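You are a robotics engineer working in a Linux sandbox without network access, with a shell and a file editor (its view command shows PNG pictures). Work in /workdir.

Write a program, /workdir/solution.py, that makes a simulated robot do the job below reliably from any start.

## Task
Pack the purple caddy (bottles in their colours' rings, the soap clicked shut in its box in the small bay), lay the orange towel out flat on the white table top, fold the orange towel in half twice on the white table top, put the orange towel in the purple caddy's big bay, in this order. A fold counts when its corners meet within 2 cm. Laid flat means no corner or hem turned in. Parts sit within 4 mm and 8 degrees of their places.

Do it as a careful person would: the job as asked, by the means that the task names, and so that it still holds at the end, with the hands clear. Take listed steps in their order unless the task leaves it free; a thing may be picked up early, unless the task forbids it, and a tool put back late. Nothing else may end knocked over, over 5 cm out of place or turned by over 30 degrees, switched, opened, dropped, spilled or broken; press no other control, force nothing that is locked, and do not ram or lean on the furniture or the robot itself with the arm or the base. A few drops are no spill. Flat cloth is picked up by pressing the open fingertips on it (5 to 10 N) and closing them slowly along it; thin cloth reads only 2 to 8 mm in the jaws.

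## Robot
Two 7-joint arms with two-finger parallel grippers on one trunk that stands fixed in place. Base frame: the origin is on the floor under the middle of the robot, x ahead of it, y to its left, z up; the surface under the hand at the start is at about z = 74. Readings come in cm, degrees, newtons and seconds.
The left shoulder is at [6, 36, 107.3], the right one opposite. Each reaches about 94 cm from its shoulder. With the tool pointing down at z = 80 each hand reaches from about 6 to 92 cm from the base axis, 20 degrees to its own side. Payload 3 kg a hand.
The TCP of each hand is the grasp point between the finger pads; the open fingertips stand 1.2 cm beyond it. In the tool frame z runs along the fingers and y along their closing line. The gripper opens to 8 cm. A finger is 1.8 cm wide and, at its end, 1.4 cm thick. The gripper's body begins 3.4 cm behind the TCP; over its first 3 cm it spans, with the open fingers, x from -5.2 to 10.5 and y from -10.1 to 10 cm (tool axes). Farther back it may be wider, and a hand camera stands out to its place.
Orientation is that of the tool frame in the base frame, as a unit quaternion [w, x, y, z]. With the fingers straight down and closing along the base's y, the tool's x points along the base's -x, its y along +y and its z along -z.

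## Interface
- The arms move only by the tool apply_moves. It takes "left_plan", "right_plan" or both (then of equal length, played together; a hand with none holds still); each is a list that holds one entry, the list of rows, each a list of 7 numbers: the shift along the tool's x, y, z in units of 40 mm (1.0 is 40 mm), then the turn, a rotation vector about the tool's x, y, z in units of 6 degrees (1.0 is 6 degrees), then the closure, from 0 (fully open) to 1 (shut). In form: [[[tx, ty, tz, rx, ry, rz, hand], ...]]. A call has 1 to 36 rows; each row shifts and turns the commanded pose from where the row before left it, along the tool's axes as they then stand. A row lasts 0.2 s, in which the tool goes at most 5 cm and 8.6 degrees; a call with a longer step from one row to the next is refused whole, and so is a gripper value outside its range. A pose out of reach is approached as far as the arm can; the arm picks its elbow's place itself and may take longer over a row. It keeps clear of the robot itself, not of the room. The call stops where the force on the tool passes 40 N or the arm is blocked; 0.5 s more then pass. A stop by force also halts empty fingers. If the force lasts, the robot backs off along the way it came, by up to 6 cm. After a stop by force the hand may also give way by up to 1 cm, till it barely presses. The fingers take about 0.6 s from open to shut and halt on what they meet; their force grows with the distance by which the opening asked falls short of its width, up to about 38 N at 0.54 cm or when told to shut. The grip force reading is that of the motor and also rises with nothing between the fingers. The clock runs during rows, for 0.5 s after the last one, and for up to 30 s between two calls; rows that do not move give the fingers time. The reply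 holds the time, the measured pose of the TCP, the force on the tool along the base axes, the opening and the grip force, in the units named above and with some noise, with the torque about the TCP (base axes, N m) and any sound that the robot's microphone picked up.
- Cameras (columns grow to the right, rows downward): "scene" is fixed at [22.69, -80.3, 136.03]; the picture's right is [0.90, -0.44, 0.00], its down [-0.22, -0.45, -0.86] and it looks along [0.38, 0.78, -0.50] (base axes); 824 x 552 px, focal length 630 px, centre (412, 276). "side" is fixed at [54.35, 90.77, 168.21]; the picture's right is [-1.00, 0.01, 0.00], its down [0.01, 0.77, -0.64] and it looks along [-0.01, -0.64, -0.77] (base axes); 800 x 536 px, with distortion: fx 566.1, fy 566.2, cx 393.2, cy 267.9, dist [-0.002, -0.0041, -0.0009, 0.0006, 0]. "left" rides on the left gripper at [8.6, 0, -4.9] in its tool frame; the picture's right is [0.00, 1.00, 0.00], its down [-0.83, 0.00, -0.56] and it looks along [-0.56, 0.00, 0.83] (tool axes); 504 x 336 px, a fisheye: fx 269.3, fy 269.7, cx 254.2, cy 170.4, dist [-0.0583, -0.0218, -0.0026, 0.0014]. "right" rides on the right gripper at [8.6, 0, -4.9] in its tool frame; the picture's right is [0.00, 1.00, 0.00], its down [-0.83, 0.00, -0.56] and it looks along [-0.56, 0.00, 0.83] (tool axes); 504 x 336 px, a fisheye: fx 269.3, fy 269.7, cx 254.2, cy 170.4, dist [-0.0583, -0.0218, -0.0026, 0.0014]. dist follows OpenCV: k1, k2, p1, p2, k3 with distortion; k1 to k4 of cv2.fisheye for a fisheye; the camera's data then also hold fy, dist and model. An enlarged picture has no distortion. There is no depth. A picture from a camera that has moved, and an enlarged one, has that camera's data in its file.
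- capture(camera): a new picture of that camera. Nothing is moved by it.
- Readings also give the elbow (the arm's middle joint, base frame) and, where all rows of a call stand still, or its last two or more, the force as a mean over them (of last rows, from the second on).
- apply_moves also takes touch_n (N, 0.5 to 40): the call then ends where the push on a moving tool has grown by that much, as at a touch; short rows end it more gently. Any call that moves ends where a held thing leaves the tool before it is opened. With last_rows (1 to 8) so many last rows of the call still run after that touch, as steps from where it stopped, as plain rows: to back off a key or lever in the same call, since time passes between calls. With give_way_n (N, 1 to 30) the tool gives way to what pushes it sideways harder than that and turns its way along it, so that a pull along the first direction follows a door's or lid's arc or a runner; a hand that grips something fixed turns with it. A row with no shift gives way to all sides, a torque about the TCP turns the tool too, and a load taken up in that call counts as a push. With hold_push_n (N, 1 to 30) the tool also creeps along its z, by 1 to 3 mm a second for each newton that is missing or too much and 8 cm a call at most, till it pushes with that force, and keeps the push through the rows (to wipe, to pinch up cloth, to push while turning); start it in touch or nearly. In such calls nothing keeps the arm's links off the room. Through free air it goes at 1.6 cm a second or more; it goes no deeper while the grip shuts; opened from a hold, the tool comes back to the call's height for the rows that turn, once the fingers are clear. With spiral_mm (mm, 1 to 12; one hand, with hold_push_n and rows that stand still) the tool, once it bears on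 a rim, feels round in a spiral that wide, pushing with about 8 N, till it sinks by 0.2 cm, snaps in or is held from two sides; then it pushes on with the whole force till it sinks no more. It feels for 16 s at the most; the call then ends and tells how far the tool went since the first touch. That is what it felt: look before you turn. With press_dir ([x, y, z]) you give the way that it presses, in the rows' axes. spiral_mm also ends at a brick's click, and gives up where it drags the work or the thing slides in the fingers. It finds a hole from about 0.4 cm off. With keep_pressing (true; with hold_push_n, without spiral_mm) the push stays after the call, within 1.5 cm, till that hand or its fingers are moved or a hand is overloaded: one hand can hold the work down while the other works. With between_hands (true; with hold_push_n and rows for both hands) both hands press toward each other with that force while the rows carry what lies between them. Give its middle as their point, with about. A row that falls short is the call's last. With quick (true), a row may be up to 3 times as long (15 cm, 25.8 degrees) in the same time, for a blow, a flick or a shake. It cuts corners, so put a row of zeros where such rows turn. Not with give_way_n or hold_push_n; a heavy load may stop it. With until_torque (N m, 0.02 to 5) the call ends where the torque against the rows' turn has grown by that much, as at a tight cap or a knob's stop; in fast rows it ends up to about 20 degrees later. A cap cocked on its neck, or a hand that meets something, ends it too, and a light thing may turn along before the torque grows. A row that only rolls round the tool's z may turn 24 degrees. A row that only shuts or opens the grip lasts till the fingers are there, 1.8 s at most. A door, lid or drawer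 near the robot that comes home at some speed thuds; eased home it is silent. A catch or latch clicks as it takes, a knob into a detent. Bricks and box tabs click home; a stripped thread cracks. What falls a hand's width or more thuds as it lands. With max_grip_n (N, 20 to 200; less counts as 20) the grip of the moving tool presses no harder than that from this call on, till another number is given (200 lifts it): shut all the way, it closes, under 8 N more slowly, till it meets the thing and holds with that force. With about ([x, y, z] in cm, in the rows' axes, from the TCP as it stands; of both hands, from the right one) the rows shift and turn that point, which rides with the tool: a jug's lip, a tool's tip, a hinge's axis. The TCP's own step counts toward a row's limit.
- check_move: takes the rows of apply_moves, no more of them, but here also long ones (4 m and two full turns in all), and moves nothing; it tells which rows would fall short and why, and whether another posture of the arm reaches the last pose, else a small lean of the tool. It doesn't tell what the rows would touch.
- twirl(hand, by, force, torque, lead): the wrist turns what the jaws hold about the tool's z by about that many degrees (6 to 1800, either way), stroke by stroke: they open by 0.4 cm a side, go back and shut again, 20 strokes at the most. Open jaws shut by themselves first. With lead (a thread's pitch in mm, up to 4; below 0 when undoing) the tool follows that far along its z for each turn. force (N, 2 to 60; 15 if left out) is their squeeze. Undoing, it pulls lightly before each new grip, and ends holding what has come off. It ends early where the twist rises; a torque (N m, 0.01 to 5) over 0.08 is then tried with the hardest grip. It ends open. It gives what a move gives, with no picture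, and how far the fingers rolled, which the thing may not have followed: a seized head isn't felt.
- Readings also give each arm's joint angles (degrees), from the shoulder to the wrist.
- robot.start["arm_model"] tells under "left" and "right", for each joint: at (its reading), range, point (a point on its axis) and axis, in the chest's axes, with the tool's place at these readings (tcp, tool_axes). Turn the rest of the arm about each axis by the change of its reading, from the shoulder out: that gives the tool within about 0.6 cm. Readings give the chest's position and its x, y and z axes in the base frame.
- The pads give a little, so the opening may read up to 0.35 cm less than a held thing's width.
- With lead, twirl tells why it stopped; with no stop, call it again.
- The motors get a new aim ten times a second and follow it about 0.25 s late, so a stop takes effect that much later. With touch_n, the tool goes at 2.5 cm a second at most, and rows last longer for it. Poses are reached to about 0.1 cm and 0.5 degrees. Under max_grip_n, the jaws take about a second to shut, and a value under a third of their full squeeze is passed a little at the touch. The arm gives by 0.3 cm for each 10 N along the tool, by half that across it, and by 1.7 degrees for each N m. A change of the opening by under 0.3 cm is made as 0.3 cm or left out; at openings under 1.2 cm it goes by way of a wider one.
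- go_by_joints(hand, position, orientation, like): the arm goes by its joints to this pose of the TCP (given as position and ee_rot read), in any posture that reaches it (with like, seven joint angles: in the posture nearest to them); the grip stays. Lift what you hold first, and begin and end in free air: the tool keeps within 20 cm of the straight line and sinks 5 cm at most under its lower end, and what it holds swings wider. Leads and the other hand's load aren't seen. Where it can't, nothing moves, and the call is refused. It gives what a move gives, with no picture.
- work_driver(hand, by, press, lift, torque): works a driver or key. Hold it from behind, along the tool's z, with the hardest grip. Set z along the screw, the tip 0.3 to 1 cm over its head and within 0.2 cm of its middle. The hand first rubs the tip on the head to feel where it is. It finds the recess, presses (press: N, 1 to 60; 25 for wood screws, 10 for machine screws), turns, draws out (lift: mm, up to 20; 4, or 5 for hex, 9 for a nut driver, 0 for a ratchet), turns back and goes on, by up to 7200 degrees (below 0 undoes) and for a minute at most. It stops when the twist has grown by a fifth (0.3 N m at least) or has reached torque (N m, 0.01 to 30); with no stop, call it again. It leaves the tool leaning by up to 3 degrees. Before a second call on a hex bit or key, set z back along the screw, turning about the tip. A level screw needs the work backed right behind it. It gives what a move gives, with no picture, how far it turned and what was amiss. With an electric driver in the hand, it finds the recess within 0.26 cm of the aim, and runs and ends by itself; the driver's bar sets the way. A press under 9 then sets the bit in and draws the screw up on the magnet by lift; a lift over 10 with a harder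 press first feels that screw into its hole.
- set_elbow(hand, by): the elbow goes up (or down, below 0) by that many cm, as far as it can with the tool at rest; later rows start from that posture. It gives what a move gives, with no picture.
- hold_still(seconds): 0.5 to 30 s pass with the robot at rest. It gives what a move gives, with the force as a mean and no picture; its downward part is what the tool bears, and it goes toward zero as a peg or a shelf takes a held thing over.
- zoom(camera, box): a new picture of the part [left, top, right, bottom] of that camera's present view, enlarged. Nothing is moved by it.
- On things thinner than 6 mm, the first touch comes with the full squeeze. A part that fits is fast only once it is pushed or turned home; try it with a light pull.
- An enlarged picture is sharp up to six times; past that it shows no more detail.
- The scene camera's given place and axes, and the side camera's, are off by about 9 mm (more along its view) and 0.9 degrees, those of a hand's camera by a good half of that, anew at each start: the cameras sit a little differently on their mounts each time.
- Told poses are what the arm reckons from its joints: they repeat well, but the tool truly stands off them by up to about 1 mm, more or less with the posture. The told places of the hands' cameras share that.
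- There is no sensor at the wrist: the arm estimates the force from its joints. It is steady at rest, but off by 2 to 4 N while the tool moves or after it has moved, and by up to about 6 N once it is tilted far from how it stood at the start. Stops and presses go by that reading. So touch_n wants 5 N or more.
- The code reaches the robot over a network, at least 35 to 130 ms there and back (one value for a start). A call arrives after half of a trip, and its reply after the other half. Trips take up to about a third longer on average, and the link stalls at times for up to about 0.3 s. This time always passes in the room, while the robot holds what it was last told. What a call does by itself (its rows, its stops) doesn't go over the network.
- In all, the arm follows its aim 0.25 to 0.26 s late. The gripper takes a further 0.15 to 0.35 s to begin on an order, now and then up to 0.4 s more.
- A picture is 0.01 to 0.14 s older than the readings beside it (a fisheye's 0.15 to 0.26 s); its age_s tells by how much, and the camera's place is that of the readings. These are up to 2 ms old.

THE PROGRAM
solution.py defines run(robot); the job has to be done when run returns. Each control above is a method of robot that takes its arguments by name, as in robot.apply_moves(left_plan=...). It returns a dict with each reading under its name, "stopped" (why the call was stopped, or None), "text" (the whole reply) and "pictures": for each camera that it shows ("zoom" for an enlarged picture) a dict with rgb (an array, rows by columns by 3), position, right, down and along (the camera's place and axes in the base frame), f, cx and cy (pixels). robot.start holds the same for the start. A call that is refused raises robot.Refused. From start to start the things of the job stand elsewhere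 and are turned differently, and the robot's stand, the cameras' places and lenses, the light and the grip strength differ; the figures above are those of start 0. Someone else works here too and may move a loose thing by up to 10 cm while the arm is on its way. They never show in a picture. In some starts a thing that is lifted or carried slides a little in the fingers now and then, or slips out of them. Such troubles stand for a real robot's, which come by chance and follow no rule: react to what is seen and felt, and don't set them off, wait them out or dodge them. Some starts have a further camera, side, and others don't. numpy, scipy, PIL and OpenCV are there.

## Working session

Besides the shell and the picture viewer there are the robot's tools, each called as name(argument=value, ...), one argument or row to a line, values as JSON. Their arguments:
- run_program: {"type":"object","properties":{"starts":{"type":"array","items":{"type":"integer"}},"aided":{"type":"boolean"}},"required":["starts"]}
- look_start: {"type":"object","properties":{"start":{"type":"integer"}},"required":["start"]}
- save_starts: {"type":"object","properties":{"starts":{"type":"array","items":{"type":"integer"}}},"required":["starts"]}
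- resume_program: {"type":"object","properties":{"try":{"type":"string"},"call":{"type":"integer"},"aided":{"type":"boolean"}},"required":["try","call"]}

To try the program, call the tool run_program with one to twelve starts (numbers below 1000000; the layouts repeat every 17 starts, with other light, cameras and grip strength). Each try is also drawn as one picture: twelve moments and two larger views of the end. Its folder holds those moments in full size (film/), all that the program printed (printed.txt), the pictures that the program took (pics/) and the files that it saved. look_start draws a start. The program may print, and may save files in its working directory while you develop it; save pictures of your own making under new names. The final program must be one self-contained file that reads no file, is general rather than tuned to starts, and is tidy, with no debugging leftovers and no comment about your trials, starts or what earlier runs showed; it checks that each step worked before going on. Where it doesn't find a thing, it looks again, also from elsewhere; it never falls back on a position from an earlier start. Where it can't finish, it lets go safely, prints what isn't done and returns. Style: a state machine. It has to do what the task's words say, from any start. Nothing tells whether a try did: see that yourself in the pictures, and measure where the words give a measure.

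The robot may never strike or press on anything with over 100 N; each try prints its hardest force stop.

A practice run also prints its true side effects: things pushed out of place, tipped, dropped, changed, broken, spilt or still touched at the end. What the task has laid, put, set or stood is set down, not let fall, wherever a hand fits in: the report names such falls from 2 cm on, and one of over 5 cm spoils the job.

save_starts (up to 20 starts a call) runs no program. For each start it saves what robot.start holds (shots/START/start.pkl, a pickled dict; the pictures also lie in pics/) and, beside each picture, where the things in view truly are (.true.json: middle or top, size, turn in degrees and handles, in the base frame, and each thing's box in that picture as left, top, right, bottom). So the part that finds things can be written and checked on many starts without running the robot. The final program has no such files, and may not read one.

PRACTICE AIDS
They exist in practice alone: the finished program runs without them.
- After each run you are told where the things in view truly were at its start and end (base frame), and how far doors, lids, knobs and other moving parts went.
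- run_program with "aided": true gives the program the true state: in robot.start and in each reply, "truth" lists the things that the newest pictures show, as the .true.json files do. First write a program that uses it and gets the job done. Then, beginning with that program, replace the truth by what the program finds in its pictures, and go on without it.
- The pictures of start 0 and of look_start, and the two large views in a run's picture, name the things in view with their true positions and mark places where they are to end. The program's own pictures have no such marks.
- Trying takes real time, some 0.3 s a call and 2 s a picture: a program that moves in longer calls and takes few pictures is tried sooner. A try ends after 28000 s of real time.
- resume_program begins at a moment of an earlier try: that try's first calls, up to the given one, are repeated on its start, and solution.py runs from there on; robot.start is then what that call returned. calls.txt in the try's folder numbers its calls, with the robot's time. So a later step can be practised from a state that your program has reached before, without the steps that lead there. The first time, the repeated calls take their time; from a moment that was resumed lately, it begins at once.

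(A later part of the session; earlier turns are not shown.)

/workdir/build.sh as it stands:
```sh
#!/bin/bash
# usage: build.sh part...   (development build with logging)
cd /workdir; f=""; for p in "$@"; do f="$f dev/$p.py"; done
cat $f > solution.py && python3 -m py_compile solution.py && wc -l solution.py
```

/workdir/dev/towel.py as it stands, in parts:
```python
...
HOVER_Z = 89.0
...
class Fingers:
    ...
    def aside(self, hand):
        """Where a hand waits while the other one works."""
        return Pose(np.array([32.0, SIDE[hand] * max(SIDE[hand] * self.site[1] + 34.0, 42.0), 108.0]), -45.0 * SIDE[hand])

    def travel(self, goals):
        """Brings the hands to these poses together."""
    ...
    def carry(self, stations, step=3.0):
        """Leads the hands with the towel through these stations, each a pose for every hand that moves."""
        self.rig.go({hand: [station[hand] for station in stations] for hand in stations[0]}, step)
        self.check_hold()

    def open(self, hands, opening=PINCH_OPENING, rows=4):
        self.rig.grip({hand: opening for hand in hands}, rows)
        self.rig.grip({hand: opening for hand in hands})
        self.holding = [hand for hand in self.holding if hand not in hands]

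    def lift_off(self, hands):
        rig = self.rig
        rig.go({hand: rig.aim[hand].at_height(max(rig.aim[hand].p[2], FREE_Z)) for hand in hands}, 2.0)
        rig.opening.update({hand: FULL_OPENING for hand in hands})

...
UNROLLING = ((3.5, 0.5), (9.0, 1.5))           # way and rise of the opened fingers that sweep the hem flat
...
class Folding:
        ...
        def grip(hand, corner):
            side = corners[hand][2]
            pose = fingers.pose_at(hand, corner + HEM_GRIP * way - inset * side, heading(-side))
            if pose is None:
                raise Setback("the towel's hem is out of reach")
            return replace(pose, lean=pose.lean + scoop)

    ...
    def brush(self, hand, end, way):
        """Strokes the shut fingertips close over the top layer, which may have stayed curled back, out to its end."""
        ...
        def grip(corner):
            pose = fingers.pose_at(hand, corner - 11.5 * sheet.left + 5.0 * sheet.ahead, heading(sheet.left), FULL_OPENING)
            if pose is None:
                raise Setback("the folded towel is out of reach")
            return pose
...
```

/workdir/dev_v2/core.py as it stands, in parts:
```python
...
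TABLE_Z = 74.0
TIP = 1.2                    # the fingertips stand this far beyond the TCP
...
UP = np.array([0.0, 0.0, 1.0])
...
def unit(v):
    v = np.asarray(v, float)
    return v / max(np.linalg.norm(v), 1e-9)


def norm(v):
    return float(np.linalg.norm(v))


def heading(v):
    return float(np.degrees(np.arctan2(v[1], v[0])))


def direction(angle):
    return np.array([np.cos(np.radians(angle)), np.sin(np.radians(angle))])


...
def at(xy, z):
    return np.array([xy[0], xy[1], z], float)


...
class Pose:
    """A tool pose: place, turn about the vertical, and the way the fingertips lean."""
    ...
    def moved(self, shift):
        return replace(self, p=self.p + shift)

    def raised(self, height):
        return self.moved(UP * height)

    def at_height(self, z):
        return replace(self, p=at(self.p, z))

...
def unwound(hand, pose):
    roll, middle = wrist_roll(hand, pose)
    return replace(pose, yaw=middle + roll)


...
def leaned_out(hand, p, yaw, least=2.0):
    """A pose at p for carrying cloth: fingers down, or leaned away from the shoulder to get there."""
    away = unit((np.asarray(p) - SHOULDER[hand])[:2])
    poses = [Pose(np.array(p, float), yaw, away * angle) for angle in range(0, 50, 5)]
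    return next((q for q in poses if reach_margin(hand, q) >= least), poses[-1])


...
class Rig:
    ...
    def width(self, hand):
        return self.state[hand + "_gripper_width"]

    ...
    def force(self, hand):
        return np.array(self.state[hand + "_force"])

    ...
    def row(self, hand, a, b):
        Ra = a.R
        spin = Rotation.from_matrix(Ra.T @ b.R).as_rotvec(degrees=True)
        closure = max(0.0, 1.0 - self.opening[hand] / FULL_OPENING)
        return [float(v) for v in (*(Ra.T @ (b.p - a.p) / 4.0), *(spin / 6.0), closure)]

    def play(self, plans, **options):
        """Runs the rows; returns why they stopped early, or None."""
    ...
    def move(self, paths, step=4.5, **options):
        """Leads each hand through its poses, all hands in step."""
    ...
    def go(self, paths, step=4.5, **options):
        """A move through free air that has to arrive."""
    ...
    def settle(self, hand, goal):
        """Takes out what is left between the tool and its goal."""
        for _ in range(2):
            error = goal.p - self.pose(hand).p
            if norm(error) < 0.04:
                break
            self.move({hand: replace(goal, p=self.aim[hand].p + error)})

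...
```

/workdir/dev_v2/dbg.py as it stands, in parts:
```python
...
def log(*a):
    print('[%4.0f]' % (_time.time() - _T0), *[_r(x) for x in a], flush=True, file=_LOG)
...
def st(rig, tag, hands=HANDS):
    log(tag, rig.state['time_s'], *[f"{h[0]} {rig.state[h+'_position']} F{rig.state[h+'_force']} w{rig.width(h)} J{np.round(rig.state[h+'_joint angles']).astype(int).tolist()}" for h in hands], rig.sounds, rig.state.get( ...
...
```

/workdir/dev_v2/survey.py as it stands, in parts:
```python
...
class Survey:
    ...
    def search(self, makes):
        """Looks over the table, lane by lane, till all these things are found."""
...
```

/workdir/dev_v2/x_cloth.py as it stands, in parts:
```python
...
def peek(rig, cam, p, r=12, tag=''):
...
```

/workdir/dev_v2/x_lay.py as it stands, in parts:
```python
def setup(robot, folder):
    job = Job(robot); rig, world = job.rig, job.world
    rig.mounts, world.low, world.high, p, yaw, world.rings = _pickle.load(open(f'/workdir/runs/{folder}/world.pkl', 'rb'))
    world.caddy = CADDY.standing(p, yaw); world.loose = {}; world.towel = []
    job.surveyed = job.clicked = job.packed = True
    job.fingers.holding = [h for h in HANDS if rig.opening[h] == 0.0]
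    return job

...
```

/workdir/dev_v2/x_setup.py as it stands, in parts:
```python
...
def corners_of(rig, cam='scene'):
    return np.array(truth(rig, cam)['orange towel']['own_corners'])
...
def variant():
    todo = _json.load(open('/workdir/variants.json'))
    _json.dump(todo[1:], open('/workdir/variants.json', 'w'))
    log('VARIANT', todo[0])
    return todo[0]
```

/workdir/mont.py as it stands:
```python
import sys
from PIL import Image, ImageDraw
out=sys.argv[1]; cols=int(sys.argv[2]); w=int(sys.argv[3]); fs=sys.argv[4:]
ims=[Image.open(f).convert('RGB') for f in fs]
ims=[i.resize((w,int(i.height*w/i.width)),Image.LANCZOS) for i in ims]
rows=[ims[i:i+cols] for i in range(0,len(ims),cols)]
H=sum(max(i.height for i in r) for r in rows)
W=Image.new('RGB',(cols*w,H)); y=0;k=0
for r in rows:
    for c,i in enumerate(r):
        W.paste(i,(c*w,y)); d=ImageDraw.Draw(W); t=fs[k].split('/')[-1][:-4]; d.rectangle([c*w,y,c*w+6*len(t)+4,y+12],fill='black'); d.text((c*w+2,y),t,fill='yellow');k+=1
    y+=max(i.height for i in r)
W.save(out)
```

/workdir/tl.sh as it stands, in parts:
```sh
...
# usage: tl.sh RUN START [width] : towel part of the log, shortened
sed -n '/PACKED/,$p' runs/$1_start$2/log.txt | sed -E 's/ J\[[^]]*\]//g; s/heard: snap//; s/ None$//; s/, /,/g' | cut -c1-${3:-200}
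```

View /tmp/m.png

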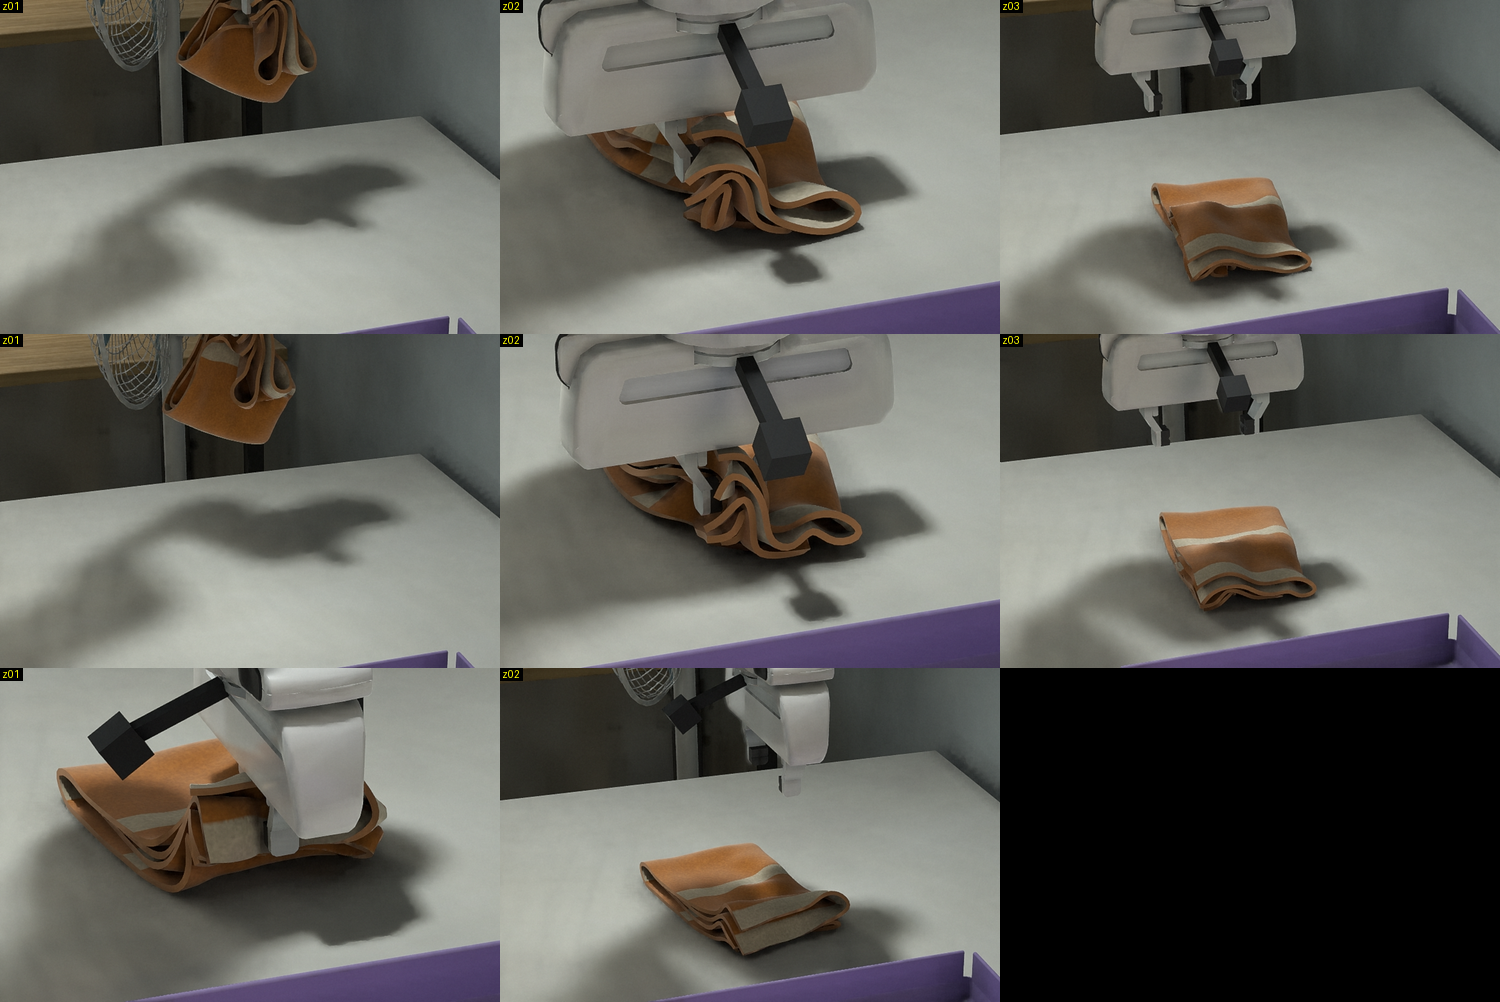

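```bash
cd /workdir; python3 fq.py 071 63 64 65 66 67 68 69 70 71 72 76 | cut -c1-200; ls runs | grep ^060; 
```

```text
== 63
    FOLD jaws ['0.49', '1.19'] strip [13.2, 45.61, 13.45, 45.6] top-bottom L [ 0.  -1.1  0.8] 1.4 R [-0.2 -0.6  1.1] 1.3
    FOLD jaws ['1.35'] packet [14.1, 23.01, 13.78, 22.83] 2.60 2.69 [[-0.1, -0.5, 0.5], [0.7, -2.5, 0.7], [0.5, -1.3, 1.7]]
    STOW jaws ['1.88']   [19.6, 13.77] 0.22 stowed 7.91 7.92 [[3.3, 0.5, 0.0], [3.8, -6.9, 0.0], [1.6, 0.7, 0.4]]
== 64
    FOLD jaws ['1.18', '1.26'] strip [13.4, 45.79, 13.61, 45.6] top-bottom L [-0.7 -1.5  1. ] 1.9 R [ 0.  -0.7  1.5] 1.7
    FOLD jaws ['0.78'] packet [13.42, 20.35, 13.68, 20.5] 1.53 2.06 [[-0.2, -0.5, 0.6], [0.2, -0.5, 1.2], [0.1, 1.0, 1.8]]
    STOW jaws ['1.7']   [19.44, 13.58] 0.2 stowed 2.27 2.44 [[-1.2, -0.3, 0.4], [-1.2, 0.0, 1.0], [0.5, 1.2, 1.3]]
== 65
    FOLD jaws ['1.19', '1.32'] strip [13.38, 46.25, 13.45, 46.05] top-bottom L [-0.3 -1.5  1.4] 2.1 R [-0.1 -1.   1.7] 2.0
    FOLD jaws ['0.96'] packet [13.72, 23.6, 13.6, 23.37] 1.60 1.94 [[-0.3, -0.9, 0.6], [0.1, -1.6, 1.1], [0.2, 0.0, 1.8]]
    STOW jaws ['1.91']   [19.21, 14.18] 0.21 stowed 2.40 2.60 [[-1.8, -0.1, 0.4], [-2.4, -0.1, 1.0], [-0.9, 0.9, 1.7]]
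== 66
    FOLD jaws ['1.2', '0.65'] strip [13.4, 46.62, 13.7, 46.16] top-bottom L [-0.1 -1.7  1.5] 2.3 R [-0.5 -0.5  0.5] 0.9
    FOLD jaws ['0.85'] packet [13.8, 22.51, 13.61, 23.21] 1.24 1.81 [[-0.4, -0.4, 0.6], [0.2, -1.1, 1.1], [-0.1, 0.1, 1.8]]
    FOLD jaws ['1.2', '1.27'] strip [13.21, 46.03, 13.6, 46.39] top-bottom L [-0.7 -1.4  1.3] 2.0 R [ 0.1 -0.8  1.3] 1.5
    FOLD jaws ['0.82'] packet [13.81, 23.23, 13.8, 23.42] 1.26 2.23 [[-0.1, -0.8, 0.6], [-0.7, -1.0, 1.1], [-0.3, 0.2, 2.2]]
    FOLD jaws ['1.27', '1.23'] strip [13.21, 46.0, 13.81, 46.41] top-bottom L [-1.1 -1.3  0.9] 1.9 R [ 0.2 -0.7  1.1] 1.3
    FOLD jaws ['0.8']== 67
    FOLD jaws ['1.3', '1.22'] strip [13.31, 46.0, 13.4, 46.2] top-bottom L [ 0.  -1.3  1.7] 2.1 R [ 0.  -0.1  0.9] 0.9
    FOLD jaws ['1.16'] packet [13.42, 23.03, 13.8, 23.43] 1.80 2.62 [[0.1, -0.1, 0.6], [0.0, 0.3, 1.2], [0.0, 1.7, 2.0]]
    STOW jaws ['1.95']   [21.0, 13.4] 0.21 stowed 4.55 4.55 [[4.3, -1.5, 0.0], [0.7, 0.4, 0.0], [1.6, 0.4, 1.2]]
== 68
    FOLD jaws ['1.15', '1.27'] strip [13.4, 46.79, 13.42, 46.42] top-bottom L [-0.4 -1.1  1.1] 1.6 R [-0.1 -0.3  1.4] 1.4
    FOLD jaws ['0.81'] packet [13.78, 22.0, 13.8, 20.01] 2.00 2.66 [[-0.1, -0.1, 0.8], [0.2, -0.5, 1.8], [0.1, 1.5, 2.2]]
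    STOW jaws ['1.68']   [19.2, 15.42] 0.21 stowed 2.69 3.07 [[0.1, -0.2, 0.6], [-0.1, 0.2, 1.2], [1.9, 1.8, 1.6]]
== 69
    FOLD jaws ['0.5', '1.26'] strip [13.31, 46.78, 13.65, 46.34] top-bottom L [-0.4 -1.2  1.5] 2.0 R [ 0.2 -0.9  1.4] 1.7
    FOLD jaws ['0.8'] packet [13.73, 21.96, 14.02, 23.45] 1.17 2.30 [[0.1, -0.9, 0.6], [-0.4, -1.1, 1.1], [0.0, -0.1, 2.3]]
    FOLD jaws ['1.28', '1.22'] strip [13.21, 46.81, 13.8, 46.4] top-bottom L [-0.6 -1.2  0.6] 1.5 R [ 0.2 -0.5  1.1] 1.2
    FOLD jaws ['0.78'] packet [13.83, 22.11, 13.96, 23.32] 1.34 1.67 [[0.1, -0.5, 0.5], [-0.6, -1.2, 1.0], [-0.2, -0.2, 1.6]]
    FOLD jaws ['1.32', '0.62'] strip [13.57, 46.0, 13.8, 46.28] top-bottom L [-0.7 -1.2  0.8] 1.6 R [-0.5 -0.4  0.5] 0.8
    FOLD jaws ['1.34'] packet [13.6, 23.6, 13.81, 24.01] 4.40 4.52 [[-0.4, -0.4, 0.6], [0.0, 1.5, 1.4], [-0.6, 4.0, 1.6]]
== 70
    FOLD jaws ['0.47', '1.22'] strip [13.29, 46.38, 13.76, 46.4] top-bottom L [-0.6 -0.9  0.5] 1.2 R [ 0.3 -0.6  0.9] 1.1
    FOLD jaws ['0.83'] packet [14.01, 21.4, 14.2, 22.2] 1.80 2.23 [[0.2, -0.6, 0.5], [0.1, -1.8, 1.0], [0.4, -1.5, 1.6]]
    STOW jaws ['1.8']   [19.2, 14.05] 0.22 stowed 3.30 3.30 [[-1.0, 0.1, 0.2], [2.2, 0.9, 0.2], [-0.9, 0.8, 0.5]]
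== 71
    FOLD jaws ['1.03', '0.45'] strip [13.43, 46.03, 13.68, 46.42] top-bottom L [-1.  -1.6  1.5] 2.4 R [ 0.1 -0.7  0.7] 1.0
    FOLD jaws ['0.72'] packet [13.56, 23.13, 13.83, 23.41] 1.33 1.97 [[0.1, -0.6, 0.6], [-0.1, -0.3, 1.1], [0.4, 0.7, 1.8]]
    STOW jaws ['1.81']   [21.39, 13.99] 0.22 stowed 4.10 4.10 [[4.1, -0.2, 0.0], [0.5, 0.7, 0.1], [1.6, 0.5, 1.5]]
== 72
    FOLD jaws ['1.4', '1.33'] strip [13.56, 46.21, 13.76, 46.58] top-bottom L [-0.7 -1.8  1.9] 2.7 R [ 0.1 -0.9  0.6] 1.1
    FOLD jaws ['1.46'] packet [13.57, 23.18, 14.1, 23.75] 2.69 2.99 [[0.1, -0.9, 0.5], [0.0, 1.2, 1.1], [0.8, 1.7, 1.8]]
    STOW jaws ['2.05']   [21.38, 14.14] 0.23 stowed 3.55 3.55 [[3.5, -0.6, 0.0], [1.6, 0.3, 0.5], [2.4, 0.2, 2.1]]
== 76
    FOLD jaws ['1.06', '0.46'] strip [13.23, 45.78, 13.63, 45.21] top-bottom L [-0.6 -1.6  1.4] 2.2 R [ 0.1 -0.3  1.4] 1.4
    FOLD jaws ['0.87'] packet [13.76, 23.63, 13.9, 23.76] 1.20 1.97 [[0.1, -0.3, 0.6], [0.2, -1.0, 1.1], [1.0, -0.1, 1.7]]
    STOW jaws ['1.82']   [19.4, 14.41] 0.24 stowed 1.04 1.85 [[-0.5, -0.1, 0.5], [-0.9, 0.5, 1.1], [-0.2, 0.9, 1.6]]
060_start51
060_start52
060_start53
060_start54
060_start55
060_start56
060_start57
060_start58
060_start59
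060_start60
060_start61
060_start62
```

```bash
cd /workdir; cat tz.py; for s in 63 67 68 69 72; do echo == $s; grep -n "STATE\|cloth \|corner\|TRUE" runs/071_start$s/log.txt | sed -E 's/, /,/g' | awk '/STATE FOLD/{f=1} f' | cut -c1-200 | grep -B7 -A0 "share 0.2[0-9]" | tail -8; done
```

```text
import cv2,sys,glob,numpy as np
ims=[]
for a in sys.argv[2:]:
    s,k=a.split(':')
    f=glob.glob(f'runs/{sys.argv[1]}_start{s}/t{int(k):02d}_*.png')[0]
    im=cv2.imread(f)[130:360,40:380]
    im=cv2.resize(im,None,fx=1.7,fy=1.7,interpolation=cv2.INTER_CUBIC); cv2.putText(im,a,(3,20),0,0.7,(0,0,255),2); ims.append(im)
while len(ims)%3: ims.append(ims[0]*0)
cv2.imwrite('/tmp/m.png',np.vstack([np.hstack(ims[k:k+3]) for k in range(0,len(ims),3)]))
== 63
193:[2006] STATE JUDGE_TOWEL 940.5
194:[2015]   cloth 38 share 0.25 whole True sides [14.1,23.01,13.78,22.83] gaps [0.49,0.21,0.3,0.41] corners [[44.89,-10.62],[59.0,-10.71],[58.21,12.29],[44.43,12.2]] TRUE [0.27,77.5,[[45.2,-10.0,76.0
195:[2017]   cloth 39 share 0.25 whole True sides [14.09,22.89,13.85,22.81] gaps [0.44,0.09,0.29,0.18] corners [[44.98,-10.5],[59.06,-10.28],[58.11,12.59],[44.26,12.3]] TRUE [0.27,77.5,[[45.2,-10.0,76
196:[2017] STATE STOW 949.7
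197:[2029]    corner right [44.26,12.3] [44.12,12.97]
198:[2029]    TRUE  [[45.2,-10.0,76.0],[45.4,-11.2,75.0],[44.6,-9.2,74.8],[44.7,-8.7,74.3]] 0.27 77.5
203:[2183] STATE CHECK_BAY 1005.2
204:[2189]   cloth 41 share 0.22 whole True sides [22.24,13.54,20.81,13.66] gaps [0.29,0.43,1.02,1.24] corners [[54.51,-38.43],[76.71,-39.9],[76.77,-26.36],[56.01,-24.85]] TRUE [0.24,79.5,[[57.4,-24.5
== 67
239:[2182] STATE JUDGE_TOWEL 1147.3
240:[2189]   cloth 55 share 0.25 whole True sides [13.42,23.03,13.8,23.43] gaps [0.65,0.43,0.62,0.28] corners [[43.65,-9.51],[57.05,-8.97],[56.72,14.06],[42.92,13.91]] TRUE [0.26,78.2,[[43.8,-9.5,74.9
241:[2191]   cloth 56 share 0.25 whole True sides [13.43,22.83,13.8,23.22] gaps [1.15,0.44,0.44,0.19] corners [[43.52,-10.11],[56.94,-9.56],[56.51,13.27],[42.71,13.09]] TRUE [0.26,78.2,[[43.8,-9.5,74.
242:[2191] STATE STOW 1156.6
243:[2199]    corner right [42.71,13.09] [42.65,13.46]
244:[2199]    TRUE  [[43.8,-9.5,74.9],[43.7,-9.4,74.3],[43.7,-7.7,76.3],[43.7,-9.1,75.5]] 0.26 78.2
249:[2290] STATE CHECK_BAY 1207.1
250:[2295]   cloth 58 share 0.21 whole True sides [21.84,13.39,20.95,12.79] gaps [0.33,0.4,0.1,1.05] corners [[44.47,-38.37],[66.28,-39.65],[67.19,-26.28],[46.24,-25.7]] TRUE [0.23,79.4,[[46.8,-25.9,7
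== 68
158:[1475] STATE JUDGE_TOWEL 727.1
159:[1485]   cloth 30 share 0.23 whole True sides [13.78,22.0,13.8,20.01] gaps [0.32,0.32,0.71,0.42] corners [[43.39,8.36],[56.99,6.16],[56.59,28.16],[42.79,28.36]] TRUE [0.27,78.2,[[43.8,4.8,76.1],[4
160:[1487]   cloth 31 share 0.24 whole True sides [13.48,21.53,13.8,21.51] gaps [0.22,0.15,0.9,0.31] corners [[43.55,6.49],[57.03,6.64],[56.4,28.15],[42.6,27.98]] TRUE [0.27,78.2,[[43.8,4.8,76.1],[43.
161:[1487] STATE STOW 737.7
162:[1499]    corner right [42.6,27.98] [42.73,28.11]
163:[1499]    TRUE  [[43.8,4.8,76.1],[43.7,6.8,76.5],[43.6,5.3,74.3],[43.5,5.2,75.1]] 0.27 78.2
168:[1619] STATE CHECK_BAY 782.8
169:[1627]   cloth 33 share 0.21 whole True sides [21.18,13.74,19.61,14.62] gaps [0.67,0.59,1.87,1.34] corners [[51.64,-25.5],[72.73,-23.52],[71.3,-9.85],[51.72,-10.88]] TRUE [0.24,79.4,[[51.2,-12.0,7
== 69
326:[3647] STATE FOLD 1721.3
327:[3654]    corner left [43.23,29.65] [43.6,29.28]
328:[3654]    TRUE  [[44.0,-16.7,74.9],[44.5,-16.3,74.4],[43.7,29.3,74.3],[43.0,28.1,75.1]] 0.51 76.2
331:[3680]    corner left [43.93,-14.45] [44.13,-15.54]
332:[3680]    TRUE  [[43.9,-14.5,74.9],[44.3,-14.2,74.4],[44.1,12.0,89.0],[44.0,10.4,90.7]] 0.34 90.7
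334:[3713] STATE JUDGE_TOWEL 1773.2
335:[3719]   cloth 91 share 0.26 whole True sides [13.6,23.6,13.81,24.01] gaps [0.58,0.14,0.42,0.32] corners [[43.87,-14.67],[57.47,-14.67],[57.07,8.93],[43.27,9.33]] TRUE [0.27,78.2,[[43.9,-14.6,75.0
336:[3721]   cloth 92 share 0.27 whole True sides [13.41,24.2,14.0,24.81] gaps [0.58,0.32,0.51,0.32] corners [[43.87,-15.07],[57.27,-14.67],[57.07,9.53],[43.07,9.73]] TRUE [0.27,78.2,[[43.9,-14.6,75.0
== 72
159:[1389] STATE JUDGE_TOWEL 770.6
160:[1397]   cloth 34 share 0.25 whole True sides [13.57,23.18,14.1,23.75] gaps [0.51,0.82,0.56,0.5] corners [[43.44,-15.18],[57.0,-14.61],[56.81,8.57],[42.71,8.55]] TRUE [0.27,78.0,[[43.5,-15.2,74.8]
161:[1399]   cloth 35 share 0.26 whole True sides [13.57,23.39,14.05,23.81] gaps [0.43,0.42,0.45,0.2] corners [[43.44,-15.43],[56.99,-14.82],[56.81,8.57],[42.77,8.36]] TRUE [0.27,78.0,[[43.5,-15.2,74.
162:[1399] STATE STOW 778.4
163:[1409]    corner right [42.77,8.36] [42.61,8.93]
164:[1409]    TRUE  [[43.5,-15.2,74.8],[43.4,-14.3,74.3],[44.2,-12.6,76.1],[43.4,-13.1,75.4]] 0.27 78.0
169:[1542] STATE CHECK_BAY 825.4
170:[1550]   cloth 37 share 0.23 whole True sides [22.0,13.59,22.17,13.5] gaps [0.96,0.24,0.13,1.5] corners [[48.84,-44.0],[70.77,-45.82],[72.12,-32.3],[50.02,-30.55]] TRUE [0.24,78.5,[[50.1,-31.1,74.
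```

```bash
cd /workdir; python3 - <<'EOF'
import cv2,glob,numpy as np
ims=[]
for s,k in [(63,39),(67,56),(68,31),(69,92),(72,35),(64,None),(70,None),(65,None),(71,None)]:
    if k is None:
        import re
        L=[l for l in open(f'runs/071_start{s}/log.txt')]
        i=[n for n,l in enumerate(L) if 'STATE STOW' in l][0]; k=int(re.search(r'cloth (\d+)',L[i-1])[1])
    f=glob.glob(f'runs/071_start{s}/t{k:02d}_*.png')[0]
    im=cv2.imread(f); hsv=cv2.cvtColor(im,cv2.COLOR_BGR2HSV)
    m=(abs(hsv[...,0].astype(int)-13)<6)&(hsv[...,1]>120)&(hsv[...,2]>60); ys,xs=np.nonzero(cv2.erode(m.astype(np.uint8),np.ones((5,5)))); y,x=int(np.median(ys)),int(np.median(xs))
    im=cv2.resize(im[y-50:y+50,x-75:x+85],None,fx=3.4,fy=3.4,interpolation=cv2.INTER_CUBIC); cv2.putText(im,str(s),(3,20),0,0.7,(0,0,255),2); ims.append(im)
cv2.imwrite('/tmp/m.png',np.vstack([np.hstack(ims[k:k+3]) for k in range(0,len(ims),3)]))
EOF
```

```text
(no output)
```

View /tmp/m.png

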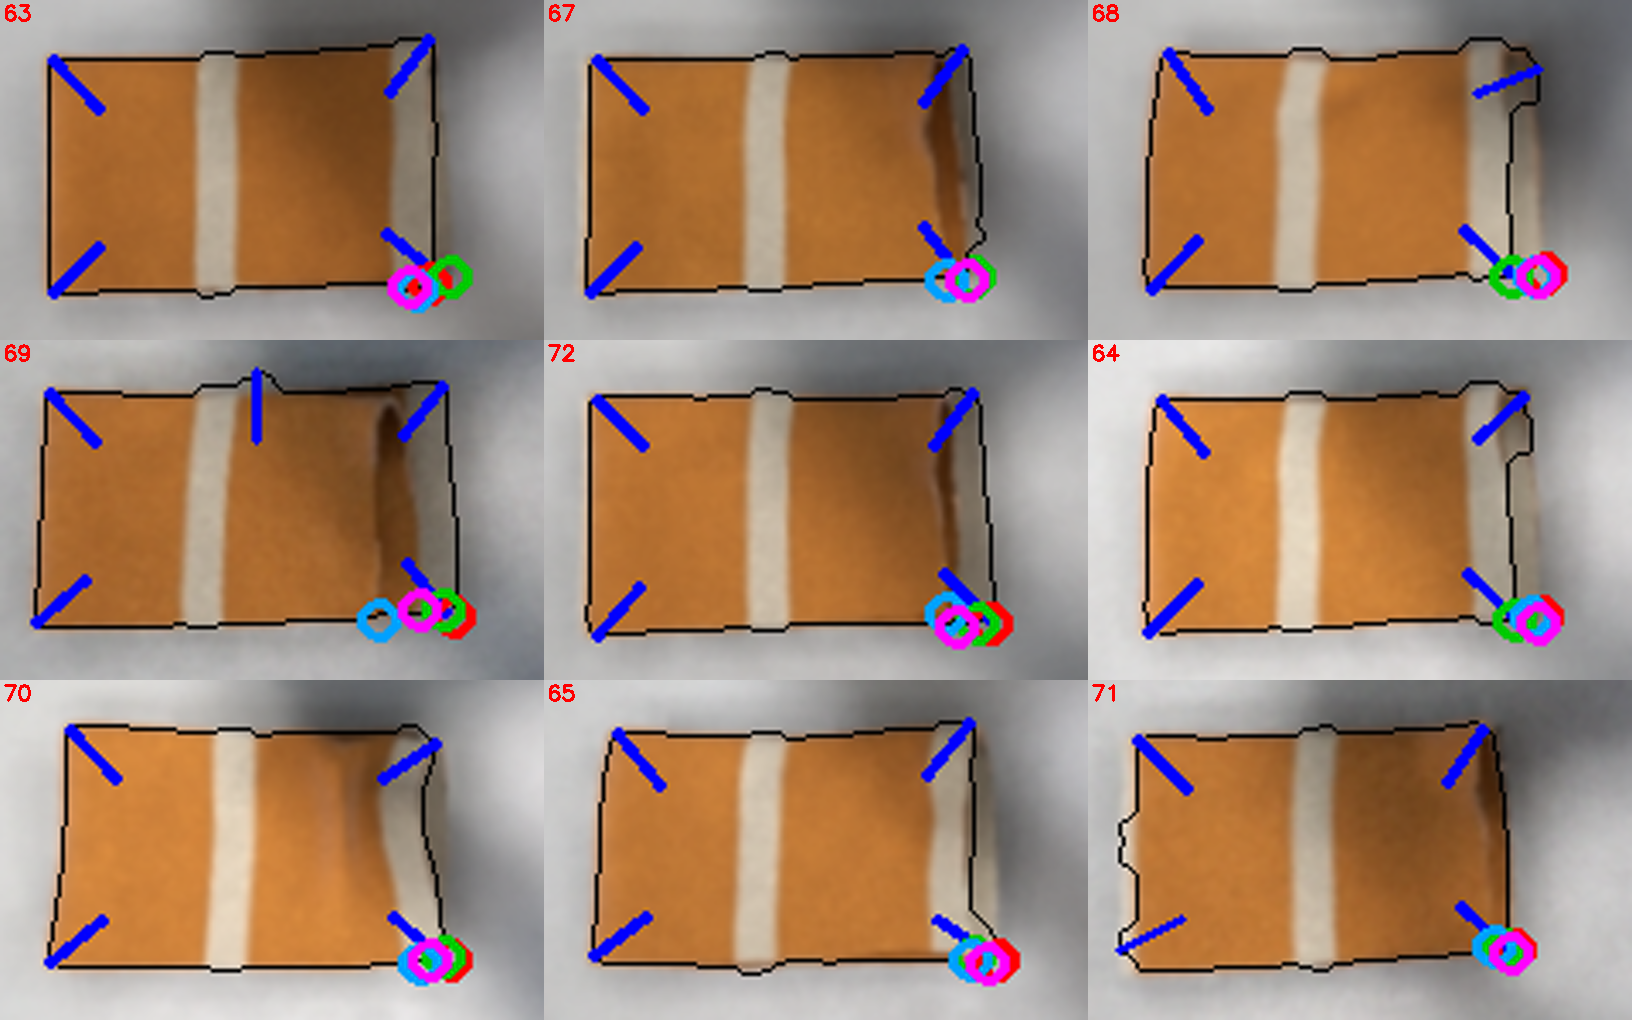

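```bash
cd /workdir; python3 - <<'EOF'
import re,numpy as np,glob
np.set_printoptions(precision=1,suppress=True,linewidth=200)
for run,ss in (('071',[63,64,65,66,67,68,69,70,71,72,76]),('060',range(51,63))):
  for s in ss:
    L=[l[7:].strip() for l in open(f'runs/{run}_start{s}/log.txt')]
    for i,l in enumerate(L):
        if l.startswith('STATE FOLD') and i+9<len(L) and L[i+1].startswith('corner left') and L[i+3].startswith('pressed') and L[i+7].startswith('turned') and 'TRUE' in L[i+9]:
            P=lambda l:np.array(eval(re.search(r' l (\[.*?\])',l)[1])); C=lambda l:np.array(eval(re.search(r'(\[\[.*\]\])',l[l.index('TRUE'):])[1].replace(']]]',']]')))
            c0,c1,c2=C(L[i+2]),C(L[i+6]),C(L[i+9]); p0,p1,p2=P(L[i+3]),P(L[i+4]),P(L[i+7])
            left=np.argsort(-c0[:,1])[:2]; B,T=sorted(left,key=lambda k:c0[k,2]); right=np.argsort(c0[:,1])[:2]; Br,Tr=sorted(right,key=lambda k:c0[k,2])
            w=float(re.search(r' w(\S+)',L[i+4])[1]); mid=(p1+p2)/2+[0,0,12]
            print(run,s,'w%.2f'%w,'TCP in from B %.1f T %.1f'%(c0[B,1]-p0[1],c0[T,1]-p0[1]),'z %.2f %.2f'%(p0[2],p1[2]),'drag %.1f'%(c1[Br,1]-c0[Br,1]),'mid B',(c1[B]-mid)[1:],'T',(c1[T]-mid)[1:],'lands beyond TCP B %.1f T %.1f'%(p2[1]-c2[B,1],p2[1]-c2[T,1]),'moved %.1f'%(c2[Br,1]-c1[Br,1]),'delta %.1f'%(c2[B,1]-c2[Br,1]))
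EOF
```

```text
071 63 w1.35 TCP in from B 3.2 T 2.1 z 75.82 75.85 drag 2.4 mid B [ 4.1 -2.8] T [ 3.4 -0.8] lands beyond TCP B 7.6 T 8.8 moved -0.1 delta -1.3
071 64 w0.78 TCP in from B 3.3 T 1.8 z 75.79 76.27 drag 2.1 mid B [ 3.2 -0.8] T [1.7 0.5] lands beyond TCP B 5.6 T 7.1 moved 0.0 delta 1.0
071 65 w0.96 TCP in from B 3.5 T 2.0 z 75.80 75.93 drag 2.4 mid B [ 3.4 -0.7] T [ 3.5 -0.3] lands beyond TCP B 6.2 T 7.8 moved -0.1 delta 0.0
071 66 w0.85 TCP in from B 3.6 T 1.9 z 75.77 75.89 drag 2.3 mid B [ 2.9 -3.5] T [ 2.8 -0.9] lands beyond TCP B 6.4 T 7.6 moved 0.0 delta 0.1
071 66 w0.82 TCP in from B 3.4 T 2.0 z 75.77 75.92 drag 2.5 mid B [ 2.6 -3.6] T [ 3.  -0.6] lands beyond TCP B 6.1 T 7.3 moved 0.0 delta 0.2
071 67 w1.16 TCP in from B 2.6 T 1.3 z 75.72 76.24 drag 2.3 mid B [ 3.  -1.5] T [2.5 0.7] lands beyond TCP B 4.8 T 6.2 moved 0.0 delta 1.7
071 68 w0.81 TCP in from B 3.0 T 1.9 z 75.77 76.07 drag 2.1 mid B [ 2.4 -1.7] T [ 2.2 -0.8] lands beyond TCP B 5.3 T 7.3 moved 0.0 delta 1.5
071 69 w0.80 TCP in from B 3.4 T 2.2 z 75.72 75.94 drag 2.5 mid B [ 2.8 -3.9] T [ 3.4 -0.7] lands beyond TCP B 5.9 T 6.9 moved 0.0 delta -0.1
071 69 w0.78 TCP in from B 3.3 T 2.1 z 75.71 75.95 drag 2.3 mid B [ 4.2 -3.2] T [ 3.6 -1.2] lands beyond TCP B 6.3 T 7.3 moved 0.0 delta -0.2
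071 69 w1.34 TCP in from B 2.4 T 1.2 z 75.73 75.97 drag 2.1 mid B [2.7 0.1] T [1.1 1.8] lands beyond TCP B 2.0 T 4.5 moved 0.0 delta 4.0
071 70 w0.83 TCP in from B 3.2 T 2.3 z 75.75 75.93 drag 2.4 mid B [ 3.4 -3.1] T [ 2.7 -0.6] lands beyond TCP B 7.5 T 7.8 moved 0.1 delta -1.5
071 71 w0.72 TCP in from B 2.6 T 1.0 z 75.71 76.34 drag 2.5 mid B [ 4.3 -1.6] T [0.4 2.1] lands beyond TCP B 5.2 T 6.2 moved 0.2 delta 0.7
071 72 w1.46 TCP in from B 2.5 T 0.7 z 75.76 75.94 drag 2.2 mid B [ 4.6 -1.1] T [-0.9  1. ] lands beyond TCP B 4.4 T 4.9 moved 0.0 delta 1.7
071 76 w0.87 TCP in from B 3.3 T 1.7 z 75.69 75.99 drag 2.2 mid B [ 3.8 -2.2] T [ 3.3 -0.3] lands beyond TCP B 7.1 T 8.0 moved 0.0 delta -0.1
060 51 w0.85 TCP in from B 2.8 T 1.4 z 75.75 76.03 drag 2.0 mid B [ 5.3 -1.4] T [-0.6  2. ] lands beyond TCP B 5.0 T 6.0 moved 0.0 delta 1.5
060 53 w0.86 TCP in from B 3.2 T 1.7 z 75.81 76.44 drag 2.2 mid B [ 2.5 -0.9] T [ 1.  -0.3] lands beyond TCP B 5.5 T 6.5 moved 0.3 delta 0.7
060 55 w0.79 TCP in from B 3.3 T 1.5 z 75.75 76.47 drag 2.0 mid B [ 2.1 -1.6] T [1.3 0.2] lands beyond TCP B 5.3 T 6.7 moved 0.3 delta 1.0
060 56 w0.85 TCP in from B 3.1 T 1.9 z 75.73 76.01 drag 2.3 mid B [ 4.5 -1.5] T [ 3.9 -0.7] lands beyond TCP B 7.3 T 8.4 moved 0.0 delta -0.7
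060 58 w1.16 TCP in from B 2.6 T 1.2 z 75.71 75.96 drag 2.3 mid B [ 4.2 -1.8] T [3.  0.5] lands beyond TCP B 4.7 T 5.7 moved 0.0 delta 1.3
060 60 w1.12 TCP in from B 2.5 T 1.3 z 75.69 76.10 drag 2.3 mid B [ 2.8 -1.2] T [2.4 0.4] lands beyond TCP B 5.0 T 6.4 moved 0.1 delta 1.5
060 61 w0.78 TCP in from B 3.0 T 1.8 z 75.81 75.87 drag 2.9 mid B [ 2.1 -3.8] T [ 2.4 -0.5] lands beyond TCP B 6.3 T 7.6 moved -0.1 delta 0.3
060 62 w0.78 TCP in from B 3.4 T 2.2 z 75.76 75.93 drag 2.4 mid B [ 2.8 -3.9] T [ 3.5 -0.7] lands beyond TCP B 6.1 T 7.5 moved 0.0 delta 0.3
```

```bash
cd /workdir; cat > dev/x_fold2.py <<'EOF'

def tilted(foot, u, yaw, w, rise):
    """foot = inner finger's inner edge"""
    lean = min(np.degrees(np.arcsin(rise / (w + 1.4))), 25.0)
    c, s = np.cos(np.radians(lean)), np.sin(np.radians(lean))
    return Pose(foot + UP * rise - w / 2 * at(c * u, s) - TIP * at(s * u, -c), yaw, lean * u)

def glide(rig, hand, steps, tag, chunk=99):
    for k in range(0, len(steps), chunk):
        plan = []
        for pose, w in steps[k:k + chunk]:
            rig.opening[hand] = w
            plan.append(rig.row(hand, rig.aim[hand], pose)); rig.aim[hand] = unwound(hand, pose)
        stopped = rig.play({hand: plan})
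        log('  ', tag, 'aim', rig.aim[hand].p, 'w', w, 'is', rig.pose(hand).p, rig.pose(hand).lean, rig.width(hand), rig.force(hand), stopped)
        if stopped: rig.aim[hand] = rig.pose(hand); return stopped

def run(robot):
    V = variant()
    job = setup(robot, V.get('world', '041_start10')); rig, sp, f, fo = job.rig, job.spreading, job.fingers, job.folding
    hand = 'left'; f.holding = []; rig.opening.update(left=8.0, right=8.0)
    f.travel({"right": f.aside("right")})
    c0 = corners_of(rig)
    B, T = sorted(np.argsort(-c0[:, 1])[:2], key=lambda k: c0[k, 2]); Br, Tr = sorted(np.argsort(c0[:, 1])[:2], key=lambda k: c0[k, 2])
    way = unit((c0[Br] - c0[B])[:2]); v = direction(heading(way) + 90.0); yaw = heading(v)
    log('strip', c0[[Br, Tr, T, B]])
    D, W, rise = V.get('D', 6.6), V.get('W', 7.5), V.get('rise', 0.6)
    foot = at(c0[B, :2] + D * way + V.get('b', 6.9) * v, TABLE_Z + V.get('zout', 0.05))
    first = tilted(foot, way, yaw, W, rise)
    f.travel({hand: first.at_height(HOVER_Z)})
    rig.opening[hand] = W
    rig.go({hand: first.raised(3.0)})
    stopped = rig.move({hand: first}, 0.4); st(rig, f'pressed {stopped}', [hand])
    glide(rig, hand, [(tilted(foot, way, yaw, w, rise), w) for w in np.linspace(W, 0.8, V.get('rows', 16) + 1)[1:]], 'close')
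    rig.grip({hand: 0.0}); f.holding = [hand]; st(rig, 'pinched', [hand]); jaws = rig.width(hand)
    see = (lambda tag: peek(rig, rig.aim[hand].p - [0, 0, 1] - at(3 * way, 0), tag, 12.0)) if V.get('see') else (lambda tag: None)
    see('pinched')
    start = rig.aim[hand].p; end = at(c0[Br, :2] - V.get('flap', D) * way + V.get('b', 6.9) * v, V.get('z', 77.85)); L = norm((end - start)[:2])
    path = [Pose(end + at(-back * way, h), yaw) for back, h in [[L - 2.0, 1.0], [L - 10.0, 9.0]] + V.get('path', [[17, 12], [10, 8], [4, 2.5], [0, 0]])]
    f.carry([{hand: q} for q in path], 2.0); rig.settle(hand, path[-1])
    p2 = rig.pose(hand).p; see('over')
    def landed():
        c = corners_of(rig); return [(c[B, :2] - p2[:2]) @ way, (c[T, :2] - p2[:2]) @ way, c[B, 2], (c[Br] - c0[Br])[:2] @ way], c
    f.open([hand], 4.0, 1)
    rig.go({hand: [rig.aim[hand].moved(at(far * way, r)) for far, r in V.get('sweep', UNROLLING)]}, 0.4); see('swept')
    f.lift_off([hand]); a, _ = landed()
    fo.brush(hand, c0[Br, :2] + 1.8 * v, way); b, c = landed()
    log('cycle', str(V).replace("'", '').replace(' ', ''), jaws, 'lands B T z moved', a, b, (c[[Tr, T, B]] - c[Br]))
EOF
./build.sh core view things plan world hands survey packing cloth towel dbg job x_setup x_fold2
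echo '[{"see":1},{"D":6.0,"W":7.0},{"D":7.2,"W":8.0}]' > variants.json
```

```text
2453 solution.py
```

resume_program(
  try="041_start10",
  call=309,
  aided=true,
)

```text
start 10: the program crashed; ended at 651 s after 18 calls; force stops 0; side effects: none; picture: runs/081_start10/film.png
truly, at the start (base frame, cm): soap box middle [36.3, 16.4, 75.8], turned 89.0 degrees; soap bar middle [48.9, 10.4, 75.7], turned -120.0 degrees; shampoo bottle middle [27.6, 19.6, 79.5], turned 165.0 degrees; rinse bottle middle [61.0, 9.2, 79.5], turned -73.0 degrees; soap box lid middle [33.1, 4.7, 75.3], turned -167.0 degrees; orange towel middle [50.8, -20.5, 76.6], its own corners [[43.9, -11.3, 74.8], [51.8, -19.5, 74.3], [60.9, -31.7, 74.3], [45.8, -13.0, 78.8]], 22% lying open; white table top top [58.5, -17.5, 74.0], turned -90.0 degrees; purple caddy's big bay top [51.4, -50.0, 74.5], turned -90.0 degrees; bath caddy middle [48.0, -50.0, 76.9], turned -90.0 degrees; floor fan vanes middle [58.8, 51.9, 99.0], turned to 0.0 degrees (shut 0.0, open 180.0)
truly, at the end (base frame, cm): soap box middle [31.6, -43.8, 76.3], turned -90.0 degrees; soap bar middle [31.5, -43.8, 77.4], turned 90.0 degrees; shampoo bottle middle [31.7, -51.7, 80.0], turned 156.0 degrees; rinse bottle middle [31.5, -58.2, 80.0], turned -152.0 degrees; soap box lid middle [31.6, -43.8, 78.9], turned 90.0 degrees; orange towel middle [54.0, -17.1, 75.3], its own corners [[47.2, -27.5, 75.5], [47.7, -27.2, 76.1], [48.1, -28.1, 74.3], [47.9, -28.5, 75.4]], 26% lying open; white table top top [58.5, -17.5, 74.0], turned -90.0 degrees; purple caddy's big bay top [51.4, -50.0, 74.5], turned -90.0 degrees; bath caddy middle [48.0, -50.0, 76.9], turned -90.0 degrees
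truly, parts that move: floor fan vanes turns from 0 (shut) to 180 (open) degrees: 0 at the start, 0 to 0 on the way, 0 at the end
Traceback (most recent call last):
  File "solution.py", line 2450, in run
    rig.go({hand: [rig.aim[hand].moved(at(far * way, r)) for far, r in V.get('sweep', UNROLLING)]}, 0.4); see('swept')
    ~~~~~~^^^^^^^^^^^^^^^^^^^^^^^^^^^^^^^^^^^^^^^^^^^^^^^^^^^^^^^^^^^^^^^^^^^^^^^^^^^^^^^^^^^^^^^^^^^^^^
  File "solution.py", line 241, in go
    raise Setback(f"the {h} hand did not get to {np.round(goal.p, 1)}: {stopped}")
<run_path>.Setback: the left hand did not get to [ 55.1 -30.   79.3]: None
```

```bash
cd /workdir; sed -E 's/ J\[[^]]*\]//g; s/, /,/g' runs/081_start*/log.txt | grep -v "^\[ *[0-9]*\] *cloth" | cut -c1-250; python3 mont.py /tmp/m.png 3 500 runs/081_start10/z*.png
```

```text
[1139] VARIANT {'see': 1}
[1145] strip [[48.3,-27.6,74.4],[48.4,-28.0,76.1],[46.4,16.6,75.3],[47.3,18.0,74.3]]
[1156] pressed None 631.3 l [54.35,15.41,75.72] F[-0.6,-0.3,2.3] w7.49  None
[1168]    close aim [54.33,12.26,75.7] w 0.8 is [54.45,12.32,75.78] [0.37,-15.28] 0.97 [-1.3,-0.1,4.3] None
[1171] pinched 636.6 l [54.44,12.33,75.78] F[-0.7,-0.2,4.0] w0.74  None
[1173] pinched [54.44,12.33,75.78] [[48.1,16.4,75.9],[50.9,16.9,74.3],[48.2,-27.3,74.4],[48.3,-27.7,76.1]]
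[1205] over [55.01,-20.88,77.87] [[47.4,-18.5,78.6],[50.7,-16.4,76.4],[48.1,-28.1,74.3],[48.2,-28.5,76.0]]
```

View /tmp/m.png

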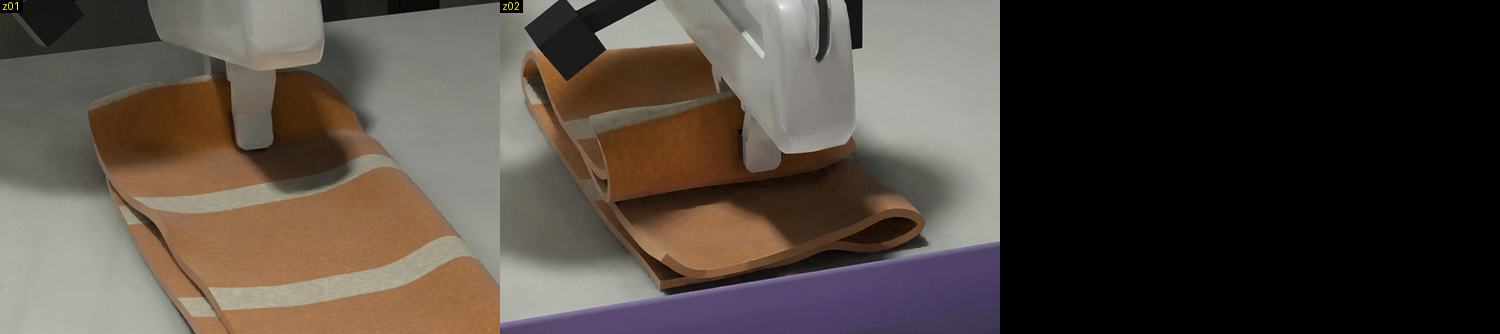

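```bash
cd /workdir; python3 - <<'EOF'
s=open('dev/x_fold2.py').read()
s=s.replace("rig.go({hand: [rig.aim[hand].moved(at(far * way, r)) for far, r in V.get('sweep', UNROLLING)]}, 0.4)","rig.go({hand: [leaned_out(hand, rig.aim[hand].p + at(far * way, r), yaw, 1.0) for far, r in V.get('sweep', UNROLLING)]}, 0.4)")
open('dev/x_fold2.py','w').write(s)
EOF
./build.sh core view things plan world hands survey packing cloth towel dbg job x_setup x_fold2
echo '[{"D":5.4,"W":6.5,"path":[[17,13],[9,9],[3,3],[0,0]]},{"D":6.0,"W":7.0,"path":[[17,13],[9,9],[3,3],[0,0]]},{"D":6.6,"W":7.5,"path":[[17,13],[9,9],[3,3],[0,0]]},{"D":7.2,"W":8.0,"path":[[17,13],[9,9],[3,3],[0,0]]},{"D":4.6,"W":5.6,"path":[[17,13],[9,9],[3,3],[0,0]]}]' > variants.json
```

```text
2453 solution.py
```

resume_program(
  try="041_start10",
  call=309,
  aided=true,
)

```text
start 10: the program ran to its end; ended at 664 s after 19 calls; force stops 0; side effects: none; picture: runs/082_start10/film.png
truly, at the start (base frame, cm): soap box middle [36.3, 16.4, 75.8], turned 89.0 degrees; soap bar middle [48.9, 10.4, 75.7], turned -120.0 degrees; shampoo bottle middle [27.6, 19.6, 79.5], turned 165.0 degrees; rinse bottle middle [61.0, 9.2, 79.5], turned -73.0 degrees; soap box lid middle [33.1, 4.7, 75.3], turned -167.0 degrees; orange towel middle [50.8, -20.5, 76.6], its own corners [[43.9, -11.3, 74.8], [51.8, -19.5, 74.3], [60.9, -31.7, 74.3], [45.8, -13.0, 78.8]], 22% lying open; white table top top [58.5, -17.5, 74.0], turned -90.0 degrees; purple caddy's big bay top [51.4, -50.0, 74.5], turned -90.0 degrees; bath caddy middle [48.0, -50.0, 76.9], turned -90.0 degrees; floor fan vanes middle [58.8, 51.9, 99.0], turned to 0.0 degrees (shut 0.0, open 180.0)
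truly, at the end (base frame, cm): soap box middle [31.6, -43.8, 76.3], turned -90.0 degrees; shampoo bottle middle [31.7, -51.7, 80.0], turned 156.0 degrees; rinse bottle middle [31.5, -58.2, 80.0], turned -152.0 degrees; soap box lid middle [31.6, -43.8, 78.9], turned 90.0 degrees; orange towel middle [54.1, -16.3, 75.3], its own corners [[47.4, -26.3, 75.5], [47.8, -26.0, 76.3], [48.2, -27.6, 74.3], [48.0, -28.0, 75.4]], 26% lying open; white table top top [58.5, -17.5, 74.0], turned -90.0 degrees; purple caddy's big bay top [51.4, -50.0, 74.5], turned -90.0 degrees; bath caddy middle [48.0, -50.0, 76.9], turned -90.0 degrees
truly, parts that move: floor fan vanes turns from 0 (shut) to 180 (open) degrees: 0 at the start, 0 to 0 on the way, 0 at the end
```

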